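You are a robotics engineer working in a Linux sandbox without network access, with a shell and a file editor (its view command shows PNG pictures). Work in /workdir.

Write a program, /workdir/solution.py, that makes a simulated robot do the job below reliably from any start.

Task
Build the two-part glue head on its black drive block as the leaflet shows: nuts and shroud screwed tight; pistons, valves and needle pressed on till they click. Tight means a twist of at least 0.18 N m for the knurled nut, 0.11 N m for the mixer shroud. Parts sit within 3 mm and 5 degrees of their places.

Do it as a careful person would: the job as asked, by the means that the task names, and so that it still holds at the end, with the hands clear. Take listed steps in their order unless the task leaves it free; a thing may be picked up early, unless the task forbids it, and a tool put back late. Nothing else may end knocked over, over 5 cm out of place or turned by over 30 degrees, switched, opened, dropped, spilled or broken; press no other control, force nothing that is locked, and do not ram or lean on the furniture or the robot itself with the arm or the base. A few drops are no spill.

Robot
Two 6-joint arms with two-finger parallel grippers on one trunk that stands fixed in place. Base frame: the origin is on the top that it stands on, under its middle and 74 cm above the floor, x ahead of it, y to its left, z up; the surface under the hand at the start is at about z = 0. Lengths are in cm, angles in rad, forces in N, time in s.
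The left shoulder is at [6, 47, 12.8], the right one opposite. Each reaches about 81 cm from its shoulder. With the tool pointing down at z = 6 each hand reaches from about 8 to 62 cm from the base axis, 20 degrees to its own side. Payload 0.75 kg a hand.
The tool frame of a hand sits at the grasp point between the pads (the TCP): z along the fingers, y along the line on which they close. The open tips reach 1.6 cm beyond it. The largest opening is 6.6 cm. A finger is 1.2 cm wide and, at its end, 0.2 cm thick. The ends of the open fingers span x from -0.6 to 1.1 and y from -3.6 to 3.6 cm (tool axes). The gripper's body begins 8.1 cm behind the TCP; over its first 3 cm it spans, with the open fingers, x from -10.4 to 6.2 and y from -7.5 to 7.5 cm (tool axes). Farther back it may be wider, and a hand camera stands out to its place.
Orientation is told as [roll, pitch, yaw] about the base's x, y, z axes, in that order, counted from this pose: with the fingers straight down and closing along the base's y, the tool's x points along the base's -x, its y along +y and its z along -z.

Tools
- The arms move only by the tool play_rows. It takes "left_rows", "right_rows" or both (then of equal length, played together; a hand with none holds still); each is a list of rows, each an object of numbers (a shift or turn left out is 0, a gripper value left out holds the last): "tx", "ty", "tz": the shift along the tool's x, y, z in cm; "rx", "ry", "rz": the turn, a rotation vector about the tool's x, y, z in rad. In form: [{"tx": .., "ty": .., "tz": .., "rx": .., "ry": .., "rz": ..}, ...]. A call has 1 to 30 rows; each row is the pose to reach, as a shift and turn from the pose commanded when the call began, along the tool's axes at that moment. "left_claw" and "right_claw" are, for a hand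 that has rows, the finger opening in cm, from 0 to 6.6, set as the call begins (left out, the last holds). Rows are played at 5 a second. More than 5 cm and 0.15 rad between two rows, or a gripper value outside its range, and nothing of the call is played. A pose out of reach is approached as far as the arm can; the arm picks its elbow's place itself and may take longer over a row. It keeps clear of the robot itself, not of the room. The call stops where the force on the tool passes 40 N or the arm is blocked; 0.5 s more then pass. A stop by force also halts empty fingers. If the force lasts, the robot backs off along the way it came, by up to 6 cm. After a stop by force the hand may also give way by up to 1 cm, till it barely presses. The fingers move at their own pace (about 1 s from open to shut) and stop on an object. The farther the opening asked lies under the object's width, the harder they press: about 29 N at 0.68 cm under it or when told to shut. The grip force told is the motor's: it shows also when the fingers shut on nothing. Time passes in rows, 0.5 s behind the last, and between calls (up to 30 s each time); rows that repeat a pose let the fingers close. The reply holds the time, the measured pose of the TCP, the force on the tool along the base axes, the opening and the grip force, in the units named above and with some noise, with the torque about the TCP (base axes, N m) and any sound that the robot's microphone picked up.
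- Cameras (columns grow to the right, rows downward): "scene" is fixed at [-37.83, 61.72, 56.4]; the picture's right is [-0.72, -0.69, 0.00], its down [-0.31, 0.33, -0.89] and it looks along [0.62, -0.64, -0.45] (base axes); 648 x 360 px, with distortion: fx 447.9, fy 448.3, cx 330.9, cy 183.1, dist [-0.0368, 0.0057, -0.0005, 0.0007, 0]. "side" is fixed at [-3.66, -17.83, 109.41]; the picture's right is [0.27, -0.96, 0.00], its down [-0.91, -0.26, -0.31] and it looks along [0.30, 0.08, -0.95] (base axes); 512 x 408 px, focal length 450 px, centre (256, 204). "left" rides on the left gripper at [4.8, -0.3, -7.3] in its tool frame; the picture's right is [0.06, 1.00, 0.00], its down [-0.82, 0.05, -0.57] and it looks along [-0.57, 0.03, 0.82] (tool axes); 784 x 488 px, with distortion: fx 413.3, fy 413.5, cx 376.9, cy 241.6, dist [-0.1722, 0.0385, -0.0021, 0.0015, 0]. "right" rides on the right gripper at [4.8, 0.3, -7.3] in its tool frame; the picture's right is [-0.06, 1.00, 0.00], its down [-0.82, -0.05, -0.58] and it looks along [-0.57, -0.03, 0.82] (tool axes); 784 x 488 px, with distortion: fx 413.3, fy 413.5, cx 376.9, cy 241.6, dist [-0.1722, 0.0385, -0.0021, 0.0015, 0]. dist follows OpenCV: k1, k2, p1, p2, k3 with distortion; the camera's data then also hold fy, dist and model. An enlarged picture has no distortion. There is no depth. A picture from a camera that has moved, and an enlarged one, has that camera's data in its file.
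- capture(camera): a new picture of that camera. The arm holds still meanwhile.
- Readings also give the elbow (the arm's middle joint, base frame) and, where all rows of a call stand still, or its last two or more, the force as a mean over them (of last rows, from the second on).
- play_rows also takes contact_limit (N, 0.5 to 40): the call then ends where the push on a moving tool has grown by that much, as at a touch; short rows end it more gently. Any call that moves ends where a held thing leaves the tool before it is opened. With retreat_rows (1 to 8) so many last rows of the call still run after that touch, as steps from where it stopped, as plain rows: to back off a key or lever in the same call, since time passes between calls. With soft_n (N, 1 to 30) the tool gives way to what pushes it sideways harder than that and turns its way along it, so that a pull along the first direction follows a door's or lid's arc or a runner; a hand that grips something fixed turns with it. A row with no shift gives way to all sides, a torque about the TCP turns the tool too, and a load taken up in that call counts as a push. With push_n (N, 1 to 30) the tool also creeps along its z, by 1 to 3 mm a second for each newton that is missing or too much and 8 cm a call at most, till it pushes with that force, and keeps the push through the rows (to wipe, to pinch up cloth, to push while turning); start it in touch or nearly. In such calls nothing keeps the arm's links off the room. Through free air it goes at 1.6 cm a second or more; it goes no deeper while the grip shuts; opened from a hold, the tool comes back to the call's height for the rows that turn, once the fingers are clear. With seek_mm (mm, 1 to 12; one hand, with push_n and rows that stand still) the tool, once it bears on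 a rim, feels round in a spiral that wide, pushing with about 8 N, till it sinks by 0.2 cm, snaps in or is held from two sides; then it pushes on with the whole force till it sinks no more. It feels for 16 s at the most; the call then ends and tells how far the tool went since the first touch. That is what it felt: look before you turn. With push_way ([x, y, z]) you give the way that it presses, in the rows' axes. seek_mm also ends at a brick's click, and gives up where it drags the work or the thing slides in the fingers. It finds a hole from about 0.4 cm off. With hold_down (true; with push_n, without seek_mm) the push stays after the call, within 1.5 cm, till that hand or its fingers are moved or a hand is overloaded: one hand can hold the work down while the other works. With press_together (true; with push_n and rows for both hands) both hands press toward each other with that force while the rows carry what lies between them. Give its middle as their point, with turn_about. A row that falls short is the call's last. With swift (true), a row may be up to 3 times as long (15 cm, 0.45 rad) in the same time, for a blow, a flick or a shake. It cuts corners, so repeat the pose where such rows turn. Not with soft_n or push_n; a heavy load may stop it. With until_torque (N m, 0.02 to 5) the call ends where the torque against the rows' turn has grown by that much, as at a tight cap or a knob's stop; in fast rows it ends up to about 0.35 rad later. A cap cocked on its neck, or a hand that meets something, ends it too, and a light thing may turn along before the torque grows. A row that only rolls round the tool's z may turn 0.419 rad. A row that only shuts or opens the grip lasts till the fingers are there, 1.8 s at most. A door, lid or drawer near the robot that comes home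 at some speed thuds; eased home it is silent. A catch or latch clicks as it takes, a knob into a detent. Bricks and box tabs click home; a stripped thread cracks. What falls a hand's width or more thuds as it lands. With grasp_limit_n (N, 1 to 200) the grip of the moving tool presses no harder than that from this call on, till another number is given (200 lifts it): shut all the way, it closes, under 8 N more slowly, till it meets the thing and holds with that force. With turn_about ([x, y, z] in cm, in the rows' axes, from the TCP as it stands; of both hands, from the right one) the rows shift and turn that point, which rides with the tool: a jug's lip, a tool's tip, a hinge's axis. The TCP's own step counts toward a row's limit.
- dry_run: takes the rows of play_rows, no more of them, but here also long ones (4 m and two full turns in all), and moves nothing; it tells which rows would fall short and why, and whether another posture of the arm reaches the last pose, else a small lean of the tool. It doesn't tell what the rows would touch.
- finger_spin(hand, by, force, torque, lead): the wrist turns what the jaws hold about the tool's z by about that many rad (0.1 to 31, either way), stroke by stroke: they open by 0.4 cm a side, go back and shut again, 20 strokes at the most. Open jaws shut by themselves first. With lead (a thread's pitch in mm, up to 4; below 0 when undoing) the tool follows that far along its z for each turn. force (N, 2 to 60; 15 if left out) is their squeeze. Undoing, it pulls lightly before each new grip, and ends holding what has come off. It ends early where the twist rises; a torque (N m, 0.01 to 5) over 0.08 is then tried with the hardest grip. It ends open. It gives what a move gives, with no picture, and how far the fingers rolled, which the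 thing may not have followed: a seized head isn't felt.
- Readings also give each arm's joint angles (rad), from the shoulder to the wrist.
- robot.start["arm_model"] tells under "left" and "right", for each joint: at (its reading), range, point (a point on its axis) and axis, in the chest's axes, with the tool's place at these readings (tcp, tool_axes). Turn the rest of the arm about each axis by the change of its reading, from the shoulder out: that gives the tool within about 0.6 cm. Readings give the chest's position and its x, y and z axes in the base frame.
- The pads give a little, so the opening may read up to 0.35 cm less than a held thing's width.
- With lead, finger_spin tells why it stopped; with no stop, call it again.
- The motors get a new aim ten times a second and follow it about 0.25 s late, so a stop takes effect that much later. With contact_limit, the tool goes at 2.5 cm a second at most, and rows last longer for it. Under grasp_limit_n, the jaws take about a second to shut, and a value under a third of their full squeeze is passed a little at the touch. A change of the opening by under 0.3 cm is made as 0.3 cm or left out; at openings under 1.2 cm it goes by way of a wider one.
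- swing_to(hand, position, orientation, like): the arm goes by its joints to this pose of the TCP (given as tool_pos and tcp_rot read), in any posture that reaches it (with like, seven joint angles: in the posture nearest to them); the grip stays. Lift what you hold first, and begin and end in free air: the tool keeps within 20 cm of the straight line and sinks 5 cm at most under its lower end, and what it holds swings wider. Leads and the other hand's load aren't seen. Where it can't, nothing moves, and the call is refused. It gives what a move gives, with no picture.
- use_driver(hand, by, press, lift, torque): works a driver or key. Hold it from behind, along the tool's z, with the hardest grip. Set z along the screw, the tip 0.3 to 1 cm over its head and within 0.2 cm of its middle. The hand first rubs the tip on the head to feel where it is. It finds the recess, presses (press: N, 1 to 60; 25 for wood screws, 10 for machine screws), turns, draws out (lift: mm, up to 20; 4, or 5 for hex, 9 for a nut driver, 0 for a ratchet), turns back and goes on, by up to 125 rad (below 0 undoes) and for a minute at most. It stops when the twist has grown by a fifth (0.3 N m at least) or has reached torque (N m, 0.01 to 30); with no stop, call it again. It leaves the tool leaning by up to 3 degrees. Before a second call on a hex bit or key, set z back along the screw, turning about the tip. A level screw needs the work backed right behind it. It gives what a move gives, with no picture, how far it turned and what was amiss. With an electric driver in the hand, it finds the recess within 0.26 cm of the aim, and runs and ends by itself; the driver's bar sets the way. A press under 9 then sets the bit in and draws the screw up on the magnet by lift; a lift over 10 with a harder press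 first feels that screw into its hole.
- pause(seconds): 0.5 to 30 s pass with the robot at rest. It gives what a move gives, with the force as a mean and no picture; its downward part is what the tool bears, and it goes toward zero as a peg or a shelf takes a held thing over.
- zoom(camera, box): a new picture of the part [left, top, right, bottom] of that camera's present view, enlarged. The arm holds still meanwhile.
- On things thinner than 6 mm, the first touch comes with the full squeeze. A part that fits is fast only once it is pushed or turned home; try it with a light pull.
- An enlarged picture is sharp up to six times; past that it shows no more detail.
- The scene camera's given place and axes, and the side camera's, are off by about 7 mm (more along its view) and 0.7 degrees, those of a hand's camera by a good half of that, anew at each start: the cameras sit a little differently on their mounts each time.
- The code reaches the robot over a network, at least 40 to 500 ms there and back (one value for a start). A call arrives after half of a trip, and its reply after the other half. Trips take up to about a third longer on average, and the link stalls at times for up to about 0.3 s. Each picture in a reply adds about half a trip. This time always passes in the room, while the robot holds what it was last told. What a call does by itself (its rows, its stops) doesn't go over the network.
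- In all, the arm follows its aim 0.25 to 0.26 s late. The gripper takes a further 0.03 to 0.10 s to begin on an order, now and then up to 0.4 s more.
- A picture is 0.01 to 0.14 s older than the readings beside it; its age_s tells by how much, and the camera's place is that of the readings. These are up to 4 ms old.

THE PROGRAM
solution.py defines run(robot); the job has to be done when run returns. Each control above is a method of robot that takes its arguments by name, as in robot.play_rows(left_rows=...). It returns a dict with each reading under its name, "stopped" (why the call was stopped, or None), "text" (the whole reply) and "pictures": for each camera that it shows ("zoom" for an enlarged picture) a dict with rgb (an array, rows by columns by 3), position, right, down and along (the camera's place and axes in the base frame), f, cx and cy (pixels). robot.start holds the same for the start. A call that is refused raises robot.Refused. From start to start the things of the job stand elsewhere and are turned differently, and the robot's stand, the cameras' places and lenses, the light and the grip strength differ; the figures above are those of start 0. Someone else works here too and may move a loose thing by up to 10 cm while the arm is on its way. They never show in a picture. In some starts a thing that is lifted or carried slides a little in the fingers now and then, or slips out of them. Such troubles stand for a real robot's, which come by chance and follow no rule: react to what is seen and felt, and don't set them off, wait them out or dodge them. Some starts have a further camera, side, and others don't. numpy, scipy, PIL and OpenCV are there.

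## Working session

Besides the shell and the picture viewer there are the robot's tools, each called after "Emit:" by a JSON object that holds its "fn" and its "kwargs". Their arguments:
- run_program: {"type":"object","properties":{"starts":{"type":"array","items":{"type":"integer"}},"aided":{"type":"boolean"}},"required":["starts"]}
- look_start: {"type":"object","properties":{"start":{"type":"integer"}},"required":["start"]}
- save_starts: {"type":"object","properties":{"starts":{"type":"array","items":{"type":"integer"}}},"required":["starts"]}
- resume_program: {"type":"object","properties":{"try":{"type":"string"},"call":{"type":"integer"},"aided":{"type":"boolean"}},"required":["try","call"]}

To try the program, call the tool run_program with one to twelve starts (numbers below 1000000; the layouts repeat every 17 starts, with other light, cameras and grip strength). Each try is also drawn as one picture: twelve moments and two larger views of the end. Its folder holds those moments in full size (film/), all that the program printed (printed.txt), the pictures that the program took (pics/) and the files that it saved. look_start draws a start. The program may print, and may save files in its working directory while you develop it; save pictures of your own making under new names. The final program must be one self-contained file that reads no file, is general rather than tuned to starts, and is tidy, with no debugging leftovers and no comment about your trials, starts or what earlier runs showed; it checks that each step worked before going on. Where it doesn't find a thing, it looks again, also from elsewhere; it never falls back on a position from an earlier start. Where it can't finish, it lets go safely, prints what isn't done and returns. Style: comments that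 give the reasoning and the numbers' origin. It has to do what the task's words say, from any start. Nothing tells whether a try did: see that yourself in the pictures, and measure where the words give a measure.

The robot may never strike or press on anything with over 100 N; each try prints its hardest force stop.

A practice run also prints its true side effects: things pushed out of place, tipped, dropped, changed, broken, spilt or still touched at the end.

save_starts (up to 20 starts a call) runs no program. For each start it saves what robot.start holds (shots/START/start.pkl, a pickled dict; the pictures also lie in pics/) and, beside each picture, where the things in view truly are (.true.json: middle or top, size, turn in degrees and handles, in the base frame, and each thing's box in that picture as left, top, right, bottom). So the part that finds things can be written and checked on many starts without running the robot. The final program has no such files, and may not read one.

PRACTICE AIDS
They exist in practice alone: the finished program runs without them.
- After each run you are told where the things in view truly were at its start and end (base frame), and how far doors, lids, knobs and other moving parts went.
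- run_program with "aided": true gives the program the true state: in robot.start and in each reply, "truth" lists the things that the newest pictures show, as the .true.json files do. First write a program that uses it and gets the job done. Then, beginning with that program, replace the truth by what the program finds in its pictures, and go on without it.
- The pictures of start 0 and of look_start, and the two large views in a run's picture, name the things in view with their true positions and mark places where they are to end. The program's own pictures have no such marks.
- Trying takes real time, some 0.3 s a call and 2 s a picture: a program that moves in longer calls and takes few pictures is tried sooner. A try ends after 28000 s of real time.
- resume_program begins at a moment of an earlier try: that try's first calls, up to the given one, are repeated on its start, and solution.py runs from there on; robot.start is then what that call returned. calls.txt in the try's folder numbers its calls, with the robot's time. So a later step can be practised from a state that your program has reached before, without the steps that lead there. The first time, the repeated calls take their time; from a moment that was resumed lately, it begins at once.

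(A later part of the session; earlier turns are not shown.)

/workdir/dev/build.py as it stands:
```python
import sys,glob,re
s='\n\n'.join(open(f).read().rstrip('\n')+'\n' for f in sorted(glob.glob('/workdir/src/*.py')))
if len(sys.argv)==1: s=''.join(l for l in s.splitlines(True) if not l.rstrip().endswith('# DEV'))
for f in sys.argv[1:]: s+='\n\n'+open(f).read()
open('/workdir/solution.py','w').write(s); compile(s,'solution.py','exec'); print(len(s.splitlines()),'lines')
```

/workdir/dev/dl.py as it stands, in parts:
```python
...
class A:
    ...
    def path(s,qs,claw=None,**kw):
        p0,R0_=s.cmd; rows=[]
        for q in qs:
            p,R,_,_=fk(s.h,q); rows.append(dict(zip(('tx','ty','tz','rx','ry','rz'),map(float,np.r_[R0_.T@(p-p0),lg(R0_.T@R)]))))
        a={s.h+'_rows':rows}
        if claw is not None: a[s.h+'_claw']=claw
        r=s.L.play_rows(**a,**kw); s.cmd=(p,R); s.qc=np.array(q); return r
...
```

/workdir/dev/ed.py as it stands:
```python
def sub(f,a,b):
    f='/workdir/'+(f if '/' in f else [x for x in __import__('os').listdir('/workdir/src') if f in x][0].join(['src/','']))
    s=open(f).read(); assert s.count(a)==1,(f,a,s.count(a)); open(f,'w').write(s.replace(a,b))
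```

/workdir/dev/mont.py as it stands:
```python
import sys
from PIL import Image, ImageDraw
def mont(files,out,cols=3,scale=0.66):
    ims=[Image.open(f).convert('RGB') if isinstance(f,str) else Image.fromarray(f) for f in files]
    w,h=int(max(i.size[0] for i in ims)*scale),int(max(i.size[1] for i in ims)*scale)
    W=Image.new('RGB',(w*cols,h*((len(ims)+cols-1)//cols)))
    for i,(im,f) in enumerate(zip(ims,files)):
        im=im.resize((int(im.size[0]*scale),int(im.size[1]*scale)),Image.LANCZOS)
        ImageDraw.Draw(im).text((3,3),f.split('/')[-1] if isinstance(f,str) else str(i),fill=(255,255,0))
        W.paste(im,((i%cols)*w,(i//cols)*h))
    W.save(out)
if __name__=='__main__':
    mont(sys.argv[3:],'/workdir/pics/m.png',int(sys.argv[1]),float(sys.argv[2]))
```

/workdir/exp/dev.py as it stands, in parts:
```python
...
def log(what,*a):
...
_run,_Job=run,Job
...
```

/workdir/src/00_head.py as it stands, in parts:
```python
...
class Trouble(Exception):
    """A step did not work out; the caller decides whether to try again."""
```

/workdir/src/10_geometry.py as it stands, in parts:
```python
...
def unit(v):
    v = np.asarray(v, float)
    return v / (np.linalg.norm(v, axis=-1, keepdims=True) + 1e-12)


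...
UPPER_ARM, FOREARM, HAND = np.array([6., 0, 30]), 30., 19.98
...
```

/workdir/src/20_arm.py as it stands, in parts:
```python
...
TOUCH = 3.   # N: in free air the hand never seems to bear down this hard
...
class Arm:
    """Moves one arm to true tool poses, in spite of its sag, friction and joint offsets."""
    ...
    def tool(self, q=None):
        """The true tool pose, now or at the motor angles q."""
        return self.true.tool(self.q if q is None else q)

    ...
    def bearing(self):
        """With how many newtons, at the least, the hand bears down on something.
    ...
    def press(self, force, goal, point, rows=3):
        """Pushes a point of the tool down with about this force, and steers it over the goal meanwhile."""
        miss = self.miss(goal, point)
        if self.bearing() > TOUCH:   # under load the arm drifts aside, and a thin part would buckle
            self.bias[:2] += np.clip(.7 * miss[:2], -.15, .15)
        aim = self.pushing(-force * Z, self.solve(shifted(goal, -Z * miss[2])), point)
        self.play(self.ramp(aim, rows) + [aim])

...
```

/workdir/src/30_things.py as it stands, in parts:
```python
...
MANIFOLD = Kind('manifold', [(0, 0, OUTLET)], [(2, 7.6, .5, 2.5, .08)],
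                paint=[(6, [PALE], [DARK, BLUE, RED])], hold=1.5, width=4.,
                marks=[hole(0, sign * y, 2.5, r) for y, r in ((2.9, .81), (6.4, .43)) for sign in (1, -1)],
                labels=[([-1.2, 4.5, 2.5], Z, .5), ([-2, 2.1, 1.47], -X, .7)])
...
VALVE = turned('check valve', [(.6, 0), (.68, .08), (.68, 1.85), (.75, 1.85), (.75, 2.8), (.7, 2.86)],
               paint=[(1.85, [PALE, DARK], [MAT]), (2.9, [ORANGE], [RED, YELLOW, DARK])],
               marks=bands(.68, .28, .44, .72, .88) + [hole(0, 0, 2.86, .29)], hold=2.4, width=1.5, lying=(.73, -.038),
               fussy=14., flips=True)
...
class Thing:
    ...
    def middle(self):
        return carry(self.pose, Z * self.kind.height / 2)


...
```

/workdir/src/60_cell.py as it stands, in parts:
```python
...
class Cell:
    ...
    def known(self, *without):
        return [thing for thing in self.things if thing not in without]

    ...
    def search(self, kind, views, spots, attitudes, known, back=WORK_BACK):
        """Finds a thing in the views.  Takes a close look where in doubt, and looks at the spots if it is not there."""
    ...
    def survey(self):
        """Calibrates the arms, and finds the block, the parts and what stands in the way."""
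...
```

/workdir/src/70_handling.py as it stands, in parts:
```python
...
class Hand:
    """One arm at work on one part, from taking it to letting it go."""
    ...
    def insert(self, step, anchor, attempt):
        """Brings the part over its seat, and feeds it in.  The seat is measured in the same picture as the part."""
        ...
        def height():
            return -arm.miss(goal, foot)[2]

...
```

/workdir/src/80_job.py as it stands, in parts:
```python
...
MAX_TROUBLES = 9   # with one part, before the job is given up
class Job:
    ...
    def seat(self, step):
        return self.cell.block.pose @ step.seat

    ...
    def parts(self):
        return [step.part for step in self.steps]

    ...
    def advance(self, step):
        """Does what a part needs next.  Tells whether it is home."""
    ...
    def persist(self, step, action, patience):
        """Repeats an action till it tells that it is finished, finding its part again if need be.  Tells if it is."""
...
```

```bash
cd /workdir && cat > /tmp/v2.py <<'E'
import sys; sys.argv=['x','03[1-9]_* 04*']
sys.path.insert(0,'/workdir/dev')
from valve import *
out=[]
for r in rows:
    if r['res']=='it did not go in': continue
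    P=[s for s in r['st'] if s[0][:2] in('sh','pr')]
    if r['res']=='click': P=P[:-1]
    if not P: continue
    m=max(np.hypot(s[1],s[2]) for s in P)
    out.append((m,r))
out.sort(key=lambda x:-x[0])
for m,r in out[:42]:
    print('%.2f'%m,r['run'],r['n'],'R%.0f l%d c%.1f'%(r['R'],r['lean'],r['closing']),r['res'][:12],' | '.join('%s %.2f %.2f z%.2f B%d'%(s[0][:1]+s[0][6:],s[1],s[2],s[3],s[4]) for s in r['st'][1:]))
print(len(out), np.percentile([m for m,r in out],[25,50,75,90]))
print([('%.2f'%m,r['res'][:10]) for m,r in out[42:] if r['res']!='click'])
E
OMP_NUM_THREADS=1 python3 /tmp/v2.py | cut -c1-230
```

```text
0.37 041_start98 503 R50 l0 c0.6 it is not on e -0.08 0.02 z1.20 B-7 | d 0.02 0.06 z0.61 B0 | p9 -0.33 0.17 z-0.69 B-1
0.26 041_start93 360 R51 l0 c0.2 it is not on e 0.03 0.01 z0.89 B0 | d 0.02 0.02 z0.90 B-9 | s -0.24 0.10 z0.58 B7 | p9 -0.24 0.10 z0.57 B9 | p12 -0.23 0.09 z0.49 B14 | p15 -0.24 0.10 z0.22 B19
0.25 041_start102 364 R50 l0 c0.3 it did not g e 0.04 0.25 z1.21 B6 | d 0.09 0.26 z1.20 B7 | s 0.09 0.23 z0.87 B19
0.24 033_start46 385 R45 l0 c0.3 click e 0.33 0.05 z1.23 B5 | d 0.22 0.04 z1.21 B-3 | s -0.23 -0.06 z0.57 B5 | p9 -0.22 -0.07 z0.43 B12 | p12 -0.20 -0.07 z0.01 B13
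0.22 040_start4 687 R46 l0 c0.2 push e 0.18 0.06 z1.32 B-1 | d -0.00 -0.02 z0.85 B-5 | p9 -0.18 -0.07 z0.51 B10 | p12 -0.21 -0.08 z0.44 B18
0.21 032_start45 456 R44 l0 c0.1 push e 0.07 0.18 z1.23 B3 | d 0.08 0.17 z1.22 B9 | s -0.15 -0.10 z0.84 B3 | p9 -0.18 -0.11 z0.57 B6 | p12 -0.17 -0.10 z0.45 B15
0.20 031_start30 491 R51 l0 c0.3 it did not c e 0.07 0.09 z1.01 B2 | d 0.05 0.07 z0.94 B-6 | s -0.13 0.14 z0.63 B8 | p9 -0.15 0.13 z0.59 B11 | p12 -0.12 0.13 z0.48 B16
0.19 041_start98 373 R51 l0 c0.3 push e 0.10 0.01 z0.90 B-1 | d 0.11 0.03 z0.94 B-9 | s -0.15 0.11 z0.72 B5 | p9 -0.17 0.10 z0.64 B9 | p12 -0.15 0.11 z0.56 B14 | p15 -0.13 0.10 z0.49 B16
0.19 041_start93 578 R51 l0 c0.0 push e 0.10 0.01 z0.91 B0 | d 0.09 -0.00 z0.78 B-8 | p9 -0.19 0.02 z0.53 B9 | p12 -0.18 0.03 z0.48 B15
0.18 041_start97 365 R45 l0 c0.3 click e 0.10 0.04 z1.25 B2 | d 0.16 -0.10 z1.13 B10 | s -0.02 -0.18 z0.78 B4 | p9 0.01 -0.16 z0.59 B5 | p12 -0.01 -0.17 z0.44 B10 | p15 0.00 -0.15 z0.02 B11
0.18 033_start56 397 R41 l0 c0.5 click e 0.04 0.00 z1.17 B0 | d -0.02 0.03 z0.93 B-4 | s -0.12 0.13 z0.56 B6 | p9 -0.09 0.10 z0.49 B11 | p12 -0.03 0.13 z0.06 B11
0.17 031_start25 466 R56 l0 c0.2 click e 0.04 -0.01 z1.65 B-7 | d -0.01 -0.02 z1.04 B0 | s -0.17 -0.01 z0.32 B12 | p9 -0.15 -0.06 z-0.11 B18
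0.17 031_start22 425 R55 l0 c0.1 push e 0.11 -0.05 z1.33 B-7 | d 0.02 -0.02 z0.70 B6 | p9 -0.09 -0.01 z0.33 B10 | p12 -0.12 -0.03 z0.30 B14 | p15 -0.16 -0.06 z-0.12 B17
0.17 039_start9 678 R44 l0 c0.2 it did not g e 0.06 0.06 z1.14 B2 | d 0.08 0.07 z0.88 B4 | p9 -0.08 0.09 z0.71 B8 | p12 -0.11 0.09 z0.69 B12 | p15 -0.14 0.10 z0.65 B17
0.15 032_start44 347 R42 l0 c0.3 click e -0.05 0.09 z1.03 B-8 | d -0.11 0.12 z0.79 B4 | p9 -0.10 0.11 z0.42 B11 | p12 -0.11 0.11 z-0.07 B14
0.15 036_start73 427 R55 l0 c0.2 push e -0.09 0.14 z1.16 B-6 | d 0.03 -0.06 z0.71 B4 | p9 -0.11 -0.09 z0.19 B9 | p12 -0.12 -0.09 z0.10 B17
0.14 036_start72 406 R51 l0 c0.4 click e 0.01 0.09 z1.04 B-2 | d -0.02 0.06 z0.98 B-8 | s -0.04 0.05 z0.86 B4 | p9 -0.14 0.01 z0.45 B6 | p12 -0.14 0.00 z0.29 B12 | p15 -0.14 0.03 z-0.06 B14
0.14 036_start76 354 R51 l0 c0.2 click e 0.09 -0.00 z1.17 B3 | d -0.06 0.01 z1.04 B-4 | s -0.12 -0.02 z0.72 B5 | p9 -0.14 -0.01 z0.44 B9 | p12 -0.17 -0.01 z-0.02 B11
0.14 040_start9 642 R44 l0 c0.3 click e 0.03 0.04 z1.31 B3 | d 0.02 0.05 z1.30 B10 | s -0.11 0.09 z0.75 B4 | p9 -0.10 0.08 z0.62 B9 | p12 -0.10 0.08 z0.57 B14 | p15 -0.10 0.08 z0.15 B16
0.14 040_start5 540 R47 l0 c0.3 click e 0.00 -0.04 z1.01 B-1 | d 0.01 -0.06 z0.93 B-9 | s -0.12 -0.00 z0.79 B6 | p9 -0.13 0.02 z0.60 B6 | p12 -0.12 -0.01 z0.44 B13 | p15 -0.14 -0.01 z0.06 B14
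0.13 031_start25 427 R51 l0 c0.2 ? e 0.00 0.01 z1.13 B2 | d -0.12 -0.06 z0.94 B-6 | s -0.12 -0.06 z0.50 B7 | p9 -0.11 -0.04 z0.45 B10 | p12 -0.13 -0.05 z0.35 B15
0.13 039_start9 751 R44 l0 c0.2 click e 0.11 -0.01 z1.30 B-7 | d 0.20 0.01 z0.83 B4 | p9 0.13 0.03 z0.64 B10 | p12 0.03 0.06 z0.36 B8 | p15 -0.13 0.09 z-0.03 B12
0.12 036_start71 373 R50 l0 c0.4 click e -0.02 0.01 z0.92 B-1 | d -0.06 0.01 z0.93 B-9 | s -0.06 -0.00 z0.94 B9 | p9 -0.09 -0.01 z0.66 B5 | p12 -0.12 -0.02 z0.41 B7 | p15 -0.10 -0.02 z0.28 B13 | p18 -0.07 -0.02 z-0.10 B14
0.12 035_start61 358 R41 l0 c0.3 click e 0.00 0.01 z1.06 B-1 | d 0.01 0.09 z0.79 B4 | p9 -0.02 0.12 z0.52 B6 | p12 -0.01 0.10 z0.38 B10 | p15 -0.19 0.13 z-0.18 B10
0.12 035_start70 378 R44 l0 c0.2 push e 0.06 -0.06 z0.98 B-2 | d 0.07 -0.07 z0.66 B-2 | p9 0.01 -0.07 z0.53 B6 | p12 -0.05 -0.06 z0.45 B10 | p15 -0.09 -0.05 z0.36 B13 | p18 -0.12 -0.04 z0.21 B17
0.12 032_start41 403 R48 l0 c0.1 click e 0.04 0.01 z0.86 B-1 | d 0.03 -0.01 z0.98 B-9 | s 0.00 -0.01 z0.87 B4 | p9 0.00 -0.01 z0.73 B4 | p12 -0.11 -0.03 z0.48 B7 | p15 -0.11 -0.03 z0.36 B11 | p18 -0.10 -0.05 z-0.03 B11
0.12 032_start40 485 R38 l0 c0.1 click e 0.04 0.01 z1.13 B-5 | d 0.04 0.03 z1.13 B13 | s -0.12 -0.00 z0.64 B3 | p9 -0.11 0.00 z0.58 B8 | p12 -0.12 0.02 z0.10 B7
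0.12 031_start32 437 R51 l0 c0.4 click e 0.33 -0.03 z1.37 B3 | d -0.09 0.03 z0.99 B-3 | s -0.12 0.02 z0.66 B7 | p9 -0.09 -0.01 z0.52 B13 | p12 -0.13 -0.01 z0.12 B14
0.12 032_start35 405 R41 l0 c0.3 click e 0.05 -0.12 z0.98 B-1 | d 0.05 -0.12 z0.86 B3 | p9 0.04 -0.10 z0.56 B6 | p12 0.06 -0.10 z0.36 B9 | p15 -0.06 -0.03 z-0.02 B10
0.12 033_start52 382 R41 l0 c0.3 click e -0.03 0.01 z1.01 B-8 | d -0.02 0.10 z0.88 B2 | p9 -0.01 0.11 z0.53 B5 | p12 -0.01 0.12 z0.40 B11 | p15 -0.01 0.11 z-0.00 B11
0.12 041_start94 389 R44 l0 c0.2 click e 0.01 0.08 z1.06 B-9 | d 0.00 0.07 z0.89 B4 | p9 -0.08 0.09 z0.49 B7 | p12 -0.06 0.09 z0.41 B14 | p15 -0.07 0.08 z0.03 B15
0.11 041_start103 436 R46 l0 c0.3 click e 0.01 0.06 z0.97 B-6 | d -0.01 0.06 z0.83 B3 | p9 -0.03 0.11 z0.47 B9 | p12 -0.04 0.11 z-0.01 B11
0.11 031_start26 373 R45 l0 c0.2 click e 0.03 -0.01 z1.11 B2 | d 0.03 -0.10 z0.70 B4 | p9 0.02 -0.11 z0.50 B9 | p12 -0.03 -0.12 z0.05 B7
0.11 035_start61 406 R47 l0 c0.3 click e 0.00 0.01 z1.15 B-2 | d -0.01 0.09 z0.78 B3 | p9 -0.01 0.09 z0.54 B6 | p12 -0.01 0.11 z0.40 B10 | p15 -0.03 0.08 z-0.01 B10
0.11 036_start76 400 R56 l0 c0.3 click e -0.06 0.04 z1.06 B-10 | d 0.00 -0.02 z1.05 B5 | s -0.05 -0.07 z0.55 B6 | p9 -0.07 -0.08 z0.40 B10 | p12 -0.08 -0.06 z0.01 B10
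0.11 036_start69 404 R41 l0 c0.3 click e 0.03 -0.01 z1.13 B-5 | d 0.00 0.04 z0.97 B0 | s -0.05 0.08 z0.61 B4 | p9 -0.04 0.10 z0.55 B8 | p12 -0.05 0.08 z0.43 B12 | p15 -0.04 0.09 z-0.01 B12
0.11 039_start2 545 R49 l0 c0.4 click e -0.00 -0.02 z1.11 B1 | d -0.03 0.02 z0.94 B-7 | s -0.07 0.05 z0.69 B2 | p9 -0.07 0.05 z0.55 B6 | p12 -0.10 0.05 z0.45 B13 | p15 -0.06 0.03 z0.03 B12
0.10 036_start60 358 R45 l0 c0.2 click e 0.02 0.09 z0.94 B-1 | d 0.02 0.08 z0.80 B0 | p9 0.00 0.10 z0.51 B6 | p12 -0.00 0.09 z0.40 B12 | p15 -0.02 0.09 z-0.01 B11
0.10 040_start13 446 R51 l0 c0.3 click e 0.09 -0.10 z1.15 B1 | d 0.10 -0.04 z1.00 B-3 | s 0.07 -0.05 z0.54 B6 | p9 0.07 -0.08 z0.39 B13 | p12 0.04 -0.06 z0.01 B11
0.10 032_start39 375 R41 l0 c0.4 click e -0.00 0.08 z1.11 B-7 | d -0.02 0.10 z1.06 B12 | s -0.09 0.05 z0.54 B7 | p9 -0.08 0.06 z0.43 B12 | p12 -0.12 0.04 z-0.02 B12
0.10 039_start11 526 R44 l0 c0.1 click e 0.20 0.04 z1.15 B7 | d -0.02 0.00 z0.86 B-5 | p9 -0.09 -0.04 z0.48 B8 | p12 -0.12 -0.04 z0.00 B9
0.10 035_start63 397 R49 l0 c0.1 push e 0.05 0.05 z1.05 B0 | d 0.07 0.06 z0.76 B4 | p9 -0.08 0.06 z0.53 B6 | p12 -0.08 0.05 z0.47 B11 | p15 -0.09 0.05 z0.39 B15
181 [0.04 0.06 0.09 0.14]
[('0.07', 'push'), ('0.06', 'push')]
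```

```bash
cd /workdir && cp -r src /tmp/src_ctx13 && sed -n 1,130p src/10_geometry.py | grep -n "HAND\|def \|^[A-Z_, ]* =" ; cat src/00_head.py; cat exp/drop.py | head -40; cat dev/sv.py | head -40
```

```text
3:def unit(v):
8:def turn(vector):
13:def turn_of(matrix):
18:def about(axis, angle):
22:    R = np.zeros(np.shape(angle) + (3, 3))
28:def pose(position=(0, 0, 0), rotation=np.eye(3)):
30:    T = np.zeros(np.broadcast_shapes(position.shape[:-1], rotation.shape[:-2]) + (4, 4))
35:def inverse(T):
36:    R = np.swapaxes(T[..., :3, :3], -1, -2)
40:def carry(T, points):
46:def shifted(T, by):
50:def swung(T, point, angle):
56:def heading_of(direction):
60:def scattered(points, count, taken):
72:TOOL_DOWN = np.diag([-1., 1, -1])
73:UPPER_ARM, FOREARM, HAND = np.array([6., 0, 30]), 30., 19.98
76:WAIST_STOP = 1.336
77:JOINT_LOW = np.array([-1.05, -1.2, .45, -2.4, .2, -2.95])
78:JOINT_HIGH = np.array([1.325, 1.15, 2.95, 2.4, 2.12, 2.95])
88:    def __init__(self, side, errors=np.zeros(14)):
93:    def links(self, q):
96:        R = self.shoulder[:3, :3] @ about(2, self.mirror * q[0]) @ about(1, q[1])
98:        R = R @ about(1, q[2])
100:        R = R @ about(2, self.mirror * q[3]) @ about(1, q[4]) @ about(2, self.mirror * q[5])
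101:        return elbow, wrist, pose(wrist + R[..., 2] * HAND, R)
103:    def tool(self, q):
106:    def solve(self, T):
108:        T = inverse(self.shoulder) @ T
110:        x, y, z = np.moveaxis(T[..., :3, 3] - T[..., :3, 2] * HAND, -1, 0)
116:        M = np.swapaxes(about(2, waist) @ about(1, lift + elbow), -1, -2) @ T[..., :3, :3]
122:    def jacobian(self, q):
128:def joint_room(q):
"""Builds the two-part glue head on its drive block.

Lengths are in cm, angles in rad, forces in N.  A pose is a 4x4 matrix.
"""
import functools
import itertools

import cv2
import numpy as np
from scipy.optimize import least_squares, lsq_linear
from scipy.sparse.csgraph import dijkstra
from scipy.spatial.transform import Rotation

X, Y, Z = np.eye(3)
CHANCE = np.random.default_rng(0)   # makes a second attempt differ from the first


class Trouble(Exception):
    """A step did not work out; the caller decides whether to try again."""
# experiment: lets parts fall early in their first carry, to try the recovery
_take=Hand.take; _DROPPED=set(); _DICE=None
def _dropping(self):
    global _DICE
    if _DICE is None: _DICE=np.random.default_rng(int(os.getcwd().split('start')[-1]))
    if not _take(self): return False
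    if self.part in _DROPPED: return True
    _DROPPED.add(self.part)
    if _DICE.random()<.6:
        arm=self.arm; to=self.plan.goal[:3,3]-arm.tool()[:3,3]; to=unit(to*[1,1,0])*min(_DICE.random()*5,max(np.hypot(*to[:2])-14,0))
        arm.slide(shifted(arm.tool(),Z*_DICE.random()*4),2)
        try: arm.slide(shifted(arm.tool(),to+2*Z),2,min(arm.opening+1,OPEN))
        except Trouble: pass
        arm.grip(0,5); out('DROP',self.part.kind.name,arm.tool()[:3,3],arm.opening)
        raise Trouble('dropped')
    return True
Hand.take=_dropping
_log=log
def log(what,*a):
    n=len(SUMMARY); _log(what,*a)
    if len(SUMMARY)>n and 'slipped out' in SUMMARY[-1]: SUMMARY.pop()
"""offline access to the survey pictures"""
import sys,glob,pickle,json,time; sys.path[:0]=['/workdir','/workdir/dev']; sys.dont_write_bytecode=True
from solution import *
from PIL import Image
from mont import mont
np.set_printoptions(precision=2,suppress=True,linewidth=200)
KINDS={k.name:k for k in(LARGE_PISTON,SMALL_PISTON,RESIN_BARREL,HARDENER_BARREL,MANIFOLD,NUT,VALVE,MIXER,SHROUD,NEEDLE,PEG_BOARD,LEAFLET)}
def mkarms(n):
    class R: start=pickle.load(open(f'/workdir/shots/{n%17}/start.pkl','rb'))
    return {h:Arm(R,h) for h in('left','right')}
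def loadview(arm,f,opening=6.6):
    p=json.load(open(f[:-4]+'.json')); p['rgb']=np.array(Image.open(f).convert('RGB')); arm.opening=opening; v=View(arm,p); v.name=f; v.raw=p['rgb']; return v
def survey(n,run='023'):
    d=f'/workdir/runs/{run}_start{n}'; S=pickle.load(open(d+'/shots.pkl','rb')); A=mkarms(n); fs=[f for f in sorted(glob.glob(d+'/pics/*.png')) if '/000' not in f]; V=[]; T={}
    for (h,tag,p,truth,q),f in zip(S,fs):
        v=loadview(A[h],f); v.tag=tag; V.append(v)
        for o in truth or []: T[(o['name'],tuple(round(x) for x in o['centre']))]=o
    return A,V,list(T.values())
def draw(v,things,im=None,k=1,col=(255,255,0),others=()):
    if im is None: im=cv2.resize(getattr(v,'raw',v.rgb),None,fx=k,fy=k,interpolation=cv2.INTER_CUBIC)
    eye=v.pose[:3,3]
    for t in things:
        P=carry(t.pose,t.kind.edges(carry(inverse(t.pose),eye))[0]); ok=v.shows(P)
        for o in list(things)+list(others): ok&=~o.kind.hides(carry(inverse(o.pose),eye),carry(inverse(o.pose),P))
        for x in v.pixels(P[ok]): cv2.circle(im,tuple(np.round((x*k+(k-1)/2)*8).astype(int)),8,col,-1,cv2.LINE_AA,3)
    return im
PAL=np.array([[0,90,90],[255,255,255],[40,40,40],[0,60,255],[220,0,0],[255,140,0],[255,255,0],[0,255,0],[130,100,130]],np.uint8)
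def calibrated(n):
    A,V,T=survey(n); c,B=pickle.load(open(f'/workdir/dev/cal/{n}.pkl','rb'))
    for h,a in A.items(): a.true,a.mount=c[h]
    for v in V: v.place()
    return A,V,T,Thing(BLOCK,B)
def align(block):
    b=block.pose[:2,3]; N=np.array([min((14.5,19.5,24.5),key=lambda x:abs(x-b[0])),min((-8,-3,2,7),key=lambda y:abs(y-b[1])),0]); return block.pose@pose(-N)
def true_things(T,block=None):
    out=[]
    for o in T:
        if o['name'] in KINDS:
            k=KINDS[o['name']]; c=np.array(o['centre']); yaw=np.radians(o['yaw']); ly=o['tilt']>30 or k is LEAFLET
            P=resting(k,c[:2],yaw+np.pi if ly and k is not LEAFLET else yaw+np.pi/2,int(ly))
```

```bash
cd /workdir && grep -h "seated" runs/03[1-9]_*/log.txt runs/04*/log.txt | python3 -c "
import sys,re,numpy as np
R=[]
for l in sys.stdin:
    m=re.search(r'q ([\d.]+) a (\d+) \[(.*?)\] \[(.*?)\] err \[(.*?)\] tilt (\d+)/(\d+) c ([\d.-]+)',l)
    if not m: continue
    q,c=float(m[1]),float(m[8]); e=np.linalg.norm(np.array(m[5].split(),float)); t=int(m[7]); z=float(m[3].split()[2])
    R.append((q,c,e,t,z))
R=np.array(R); good=(R[:,2]<.6)&(R[:,3]<15); acc=(R[:,0]>.5)|(R[:,0]+R[:,1]>1.08)
np.set_printoptions(precision=2,suppress=True)
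print(len(R),good.sum(),'good rejected',R[good&~acc],'bad accepted',R[~good&acc],sep='\n')
print('good low colour',R[good][np.argsort(R[good][:,1])[:10]],sep='\n')
"
```

```text
682
648
good rejected
[]
bad accepted
[[  0.67   0.42   0.12 180.    -0.08]
 [  0.74   0.93   0.08 180.    -0.01]
 [  0.66   0.7    0.04 180.     0.01]
 [  0.69   0.64   0.17 180.    -0.14]
 [  0.63   0.7    0.17 180.    -0.12]
 [  0.63   0.73   0.12 180.    -0.09]
 [  0.7    0.55   0.2  180.    -0.16]
 [  0.61   0.55   0.19 180.    -0.15]
 [  0.63   0.76   0.16 180.    -0.1 ]
 [  0.53   0.11   1.96  56.    -1.61]
 [  0.55   0.05   1.88  56.    -1.52]
 [  0.54   0.06   1.96  56.    -1.61]
 [  0.56   0.28   1.46  56.    -1.12]]
good low colour
[[ 0.67  0.42  0.09  0.   -0.06]
 [ 0.66  0.42  0.16  0.   -0.12]
 [ 0.61  0.42  0.12  0.   -0.07]
 [ 0.63  0.42  0.1   0.   -0.06]
 [ 0.64  0.42  0.14  0.   -0.11]
 [ 0.66  0.42  0.1   0.   -0.06]
 [ 0.65  0.42  0.12  0.   -0.08]
 [ 0.64  0.45  0.09  0.   -0.06]
 [ 0.64  0.45  0.12  0.   -0.09]
 [ 0.63  0.45  0.15  0.   -0.12]]
```

```bash
cd /workdir && cat > /tmp/e.py <<'E'
import sys; sys.path.insert(0,'/workdir/dev')
from ed import sub
sub('75_screw',"    return fit if fit.quality > .5 or fit.quality + fit.colour > 1.08 else None",
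"    return fit if fit.quality > .5 and fit.colour > .33 or fit.quality + fit.colour > 1.08 else None")
sub('20_arm','''        """Pushes a point of the tool down with about this force, and steers it over the goal meanwhile."""
        miss = self.miss(goal, point)
        if self.bearing() > TOUCH:   # under load the arm drifts aside, and a thin part would buckle
            self.bias[:2] += np.clip(.7 * miss[:2], -.15, .15)
''','''        """Pushes a point of the tool down with about this force, and steers it over the goal meanwhile.

        Under load the arm drifts aside, and a thin part would buckle.  The big joints stick then, so a
        larger drift is mended by a swing from the wrist.
        """
        miss = self.miss(goal, point)
        if self.bearing() > TOUCH:
            back = np.clip(.7 * miss[:3], -.15, .15) * [1, 1, 0]
            self.bias += np.r_[back, np.cross(self.tool()[:3, 2], back) / HAND * (np.hypot(*miss[:2]) > DRIFT)]
''')
sub('20_arm','''ROW_KEYS =''','''DRIFT = .12  # this far aside, the hand leans a valve by 4 degrees, at which it begins to wedge
ROW_KEYS =''')
sub('70_hand','''            return -arm.miss(goal, foot)[2]

''','''            return -arm.miss(goal, foot)[2]

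        def askew():
            drift = np.hypot(*arm.miss(goal, foot)[:2]) - np.linalg.norm(aside)
            return part.kind.fussy and drift > DRIFT + .02 and height() > .3 and not arm.clicked

''')
sub('70_hand','''            arm.press(force, goal, foot)
            log('press %d' % force, part, arm, goal, foot)  # DEV
''','''            for _ in range(3):   # it has to stand straight before it is pressed any harder
                arm.press(force, goal, foot)
                log('press %d' % force, part, arm, goal, foot)  # DEV
                if not askew():
                    break
            else:
                raise Trouble('it leans in its hole')
''')
E
python3 /tmp/e.py
cat > exp/valves.py <<'E'
# experiment: manifold and valves only; the first press on a valve is spoiled by a sideways error
_steps=leaflet_steps
def _build(self):
    cell=self.cell; cell.survey()
    for step in self.steps:
        step.part=max((t for t in cell.known(*self.parts()) if t.kind is step.kind),key=lambda t:t.middle[1])
    log('surveyed',self)
    for step in self.steps:
        if step.kind in(MANIFOLD,VALVE):
            if not self.persist(step,lambda:self.advance(step),MAX_TROUBLES): raise Trouble(f'{step.kind.name}: {self.why}')
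            step.part.pose=self.seat(step); log('done',self,step)
_Job.build=_build
_insert=Hand.insert; _press=Arm.press; _SPOIL=[0]
def _ins(self,step,anchor,attempt):
    _SPOIL[0]=self.part.kind is VALVE and not attempt and not self.part.troubles
    try: return _insert(self,step,anchor,attempt)
    finally: _SPOIL[0]=0
def _pr(self,force,goal,point,rows=3):
    if _SPOIL[0]:
        _SPOIL[0]=0; d=unit((self.tool()[:3,3]-self.true.shoulder[:3,3])*[1,1,0]); self.bias[:3]-=.24*d; out('SPOIL',-.24*d)
    return _press(self,force,goal,point,rows)
Hand.insert=_ins; Arm.press=_pr
E
python3 dev/build.py exp/dev.py exp/valves.py && python3 -c "import solution"
```

```text
2251 lines
```

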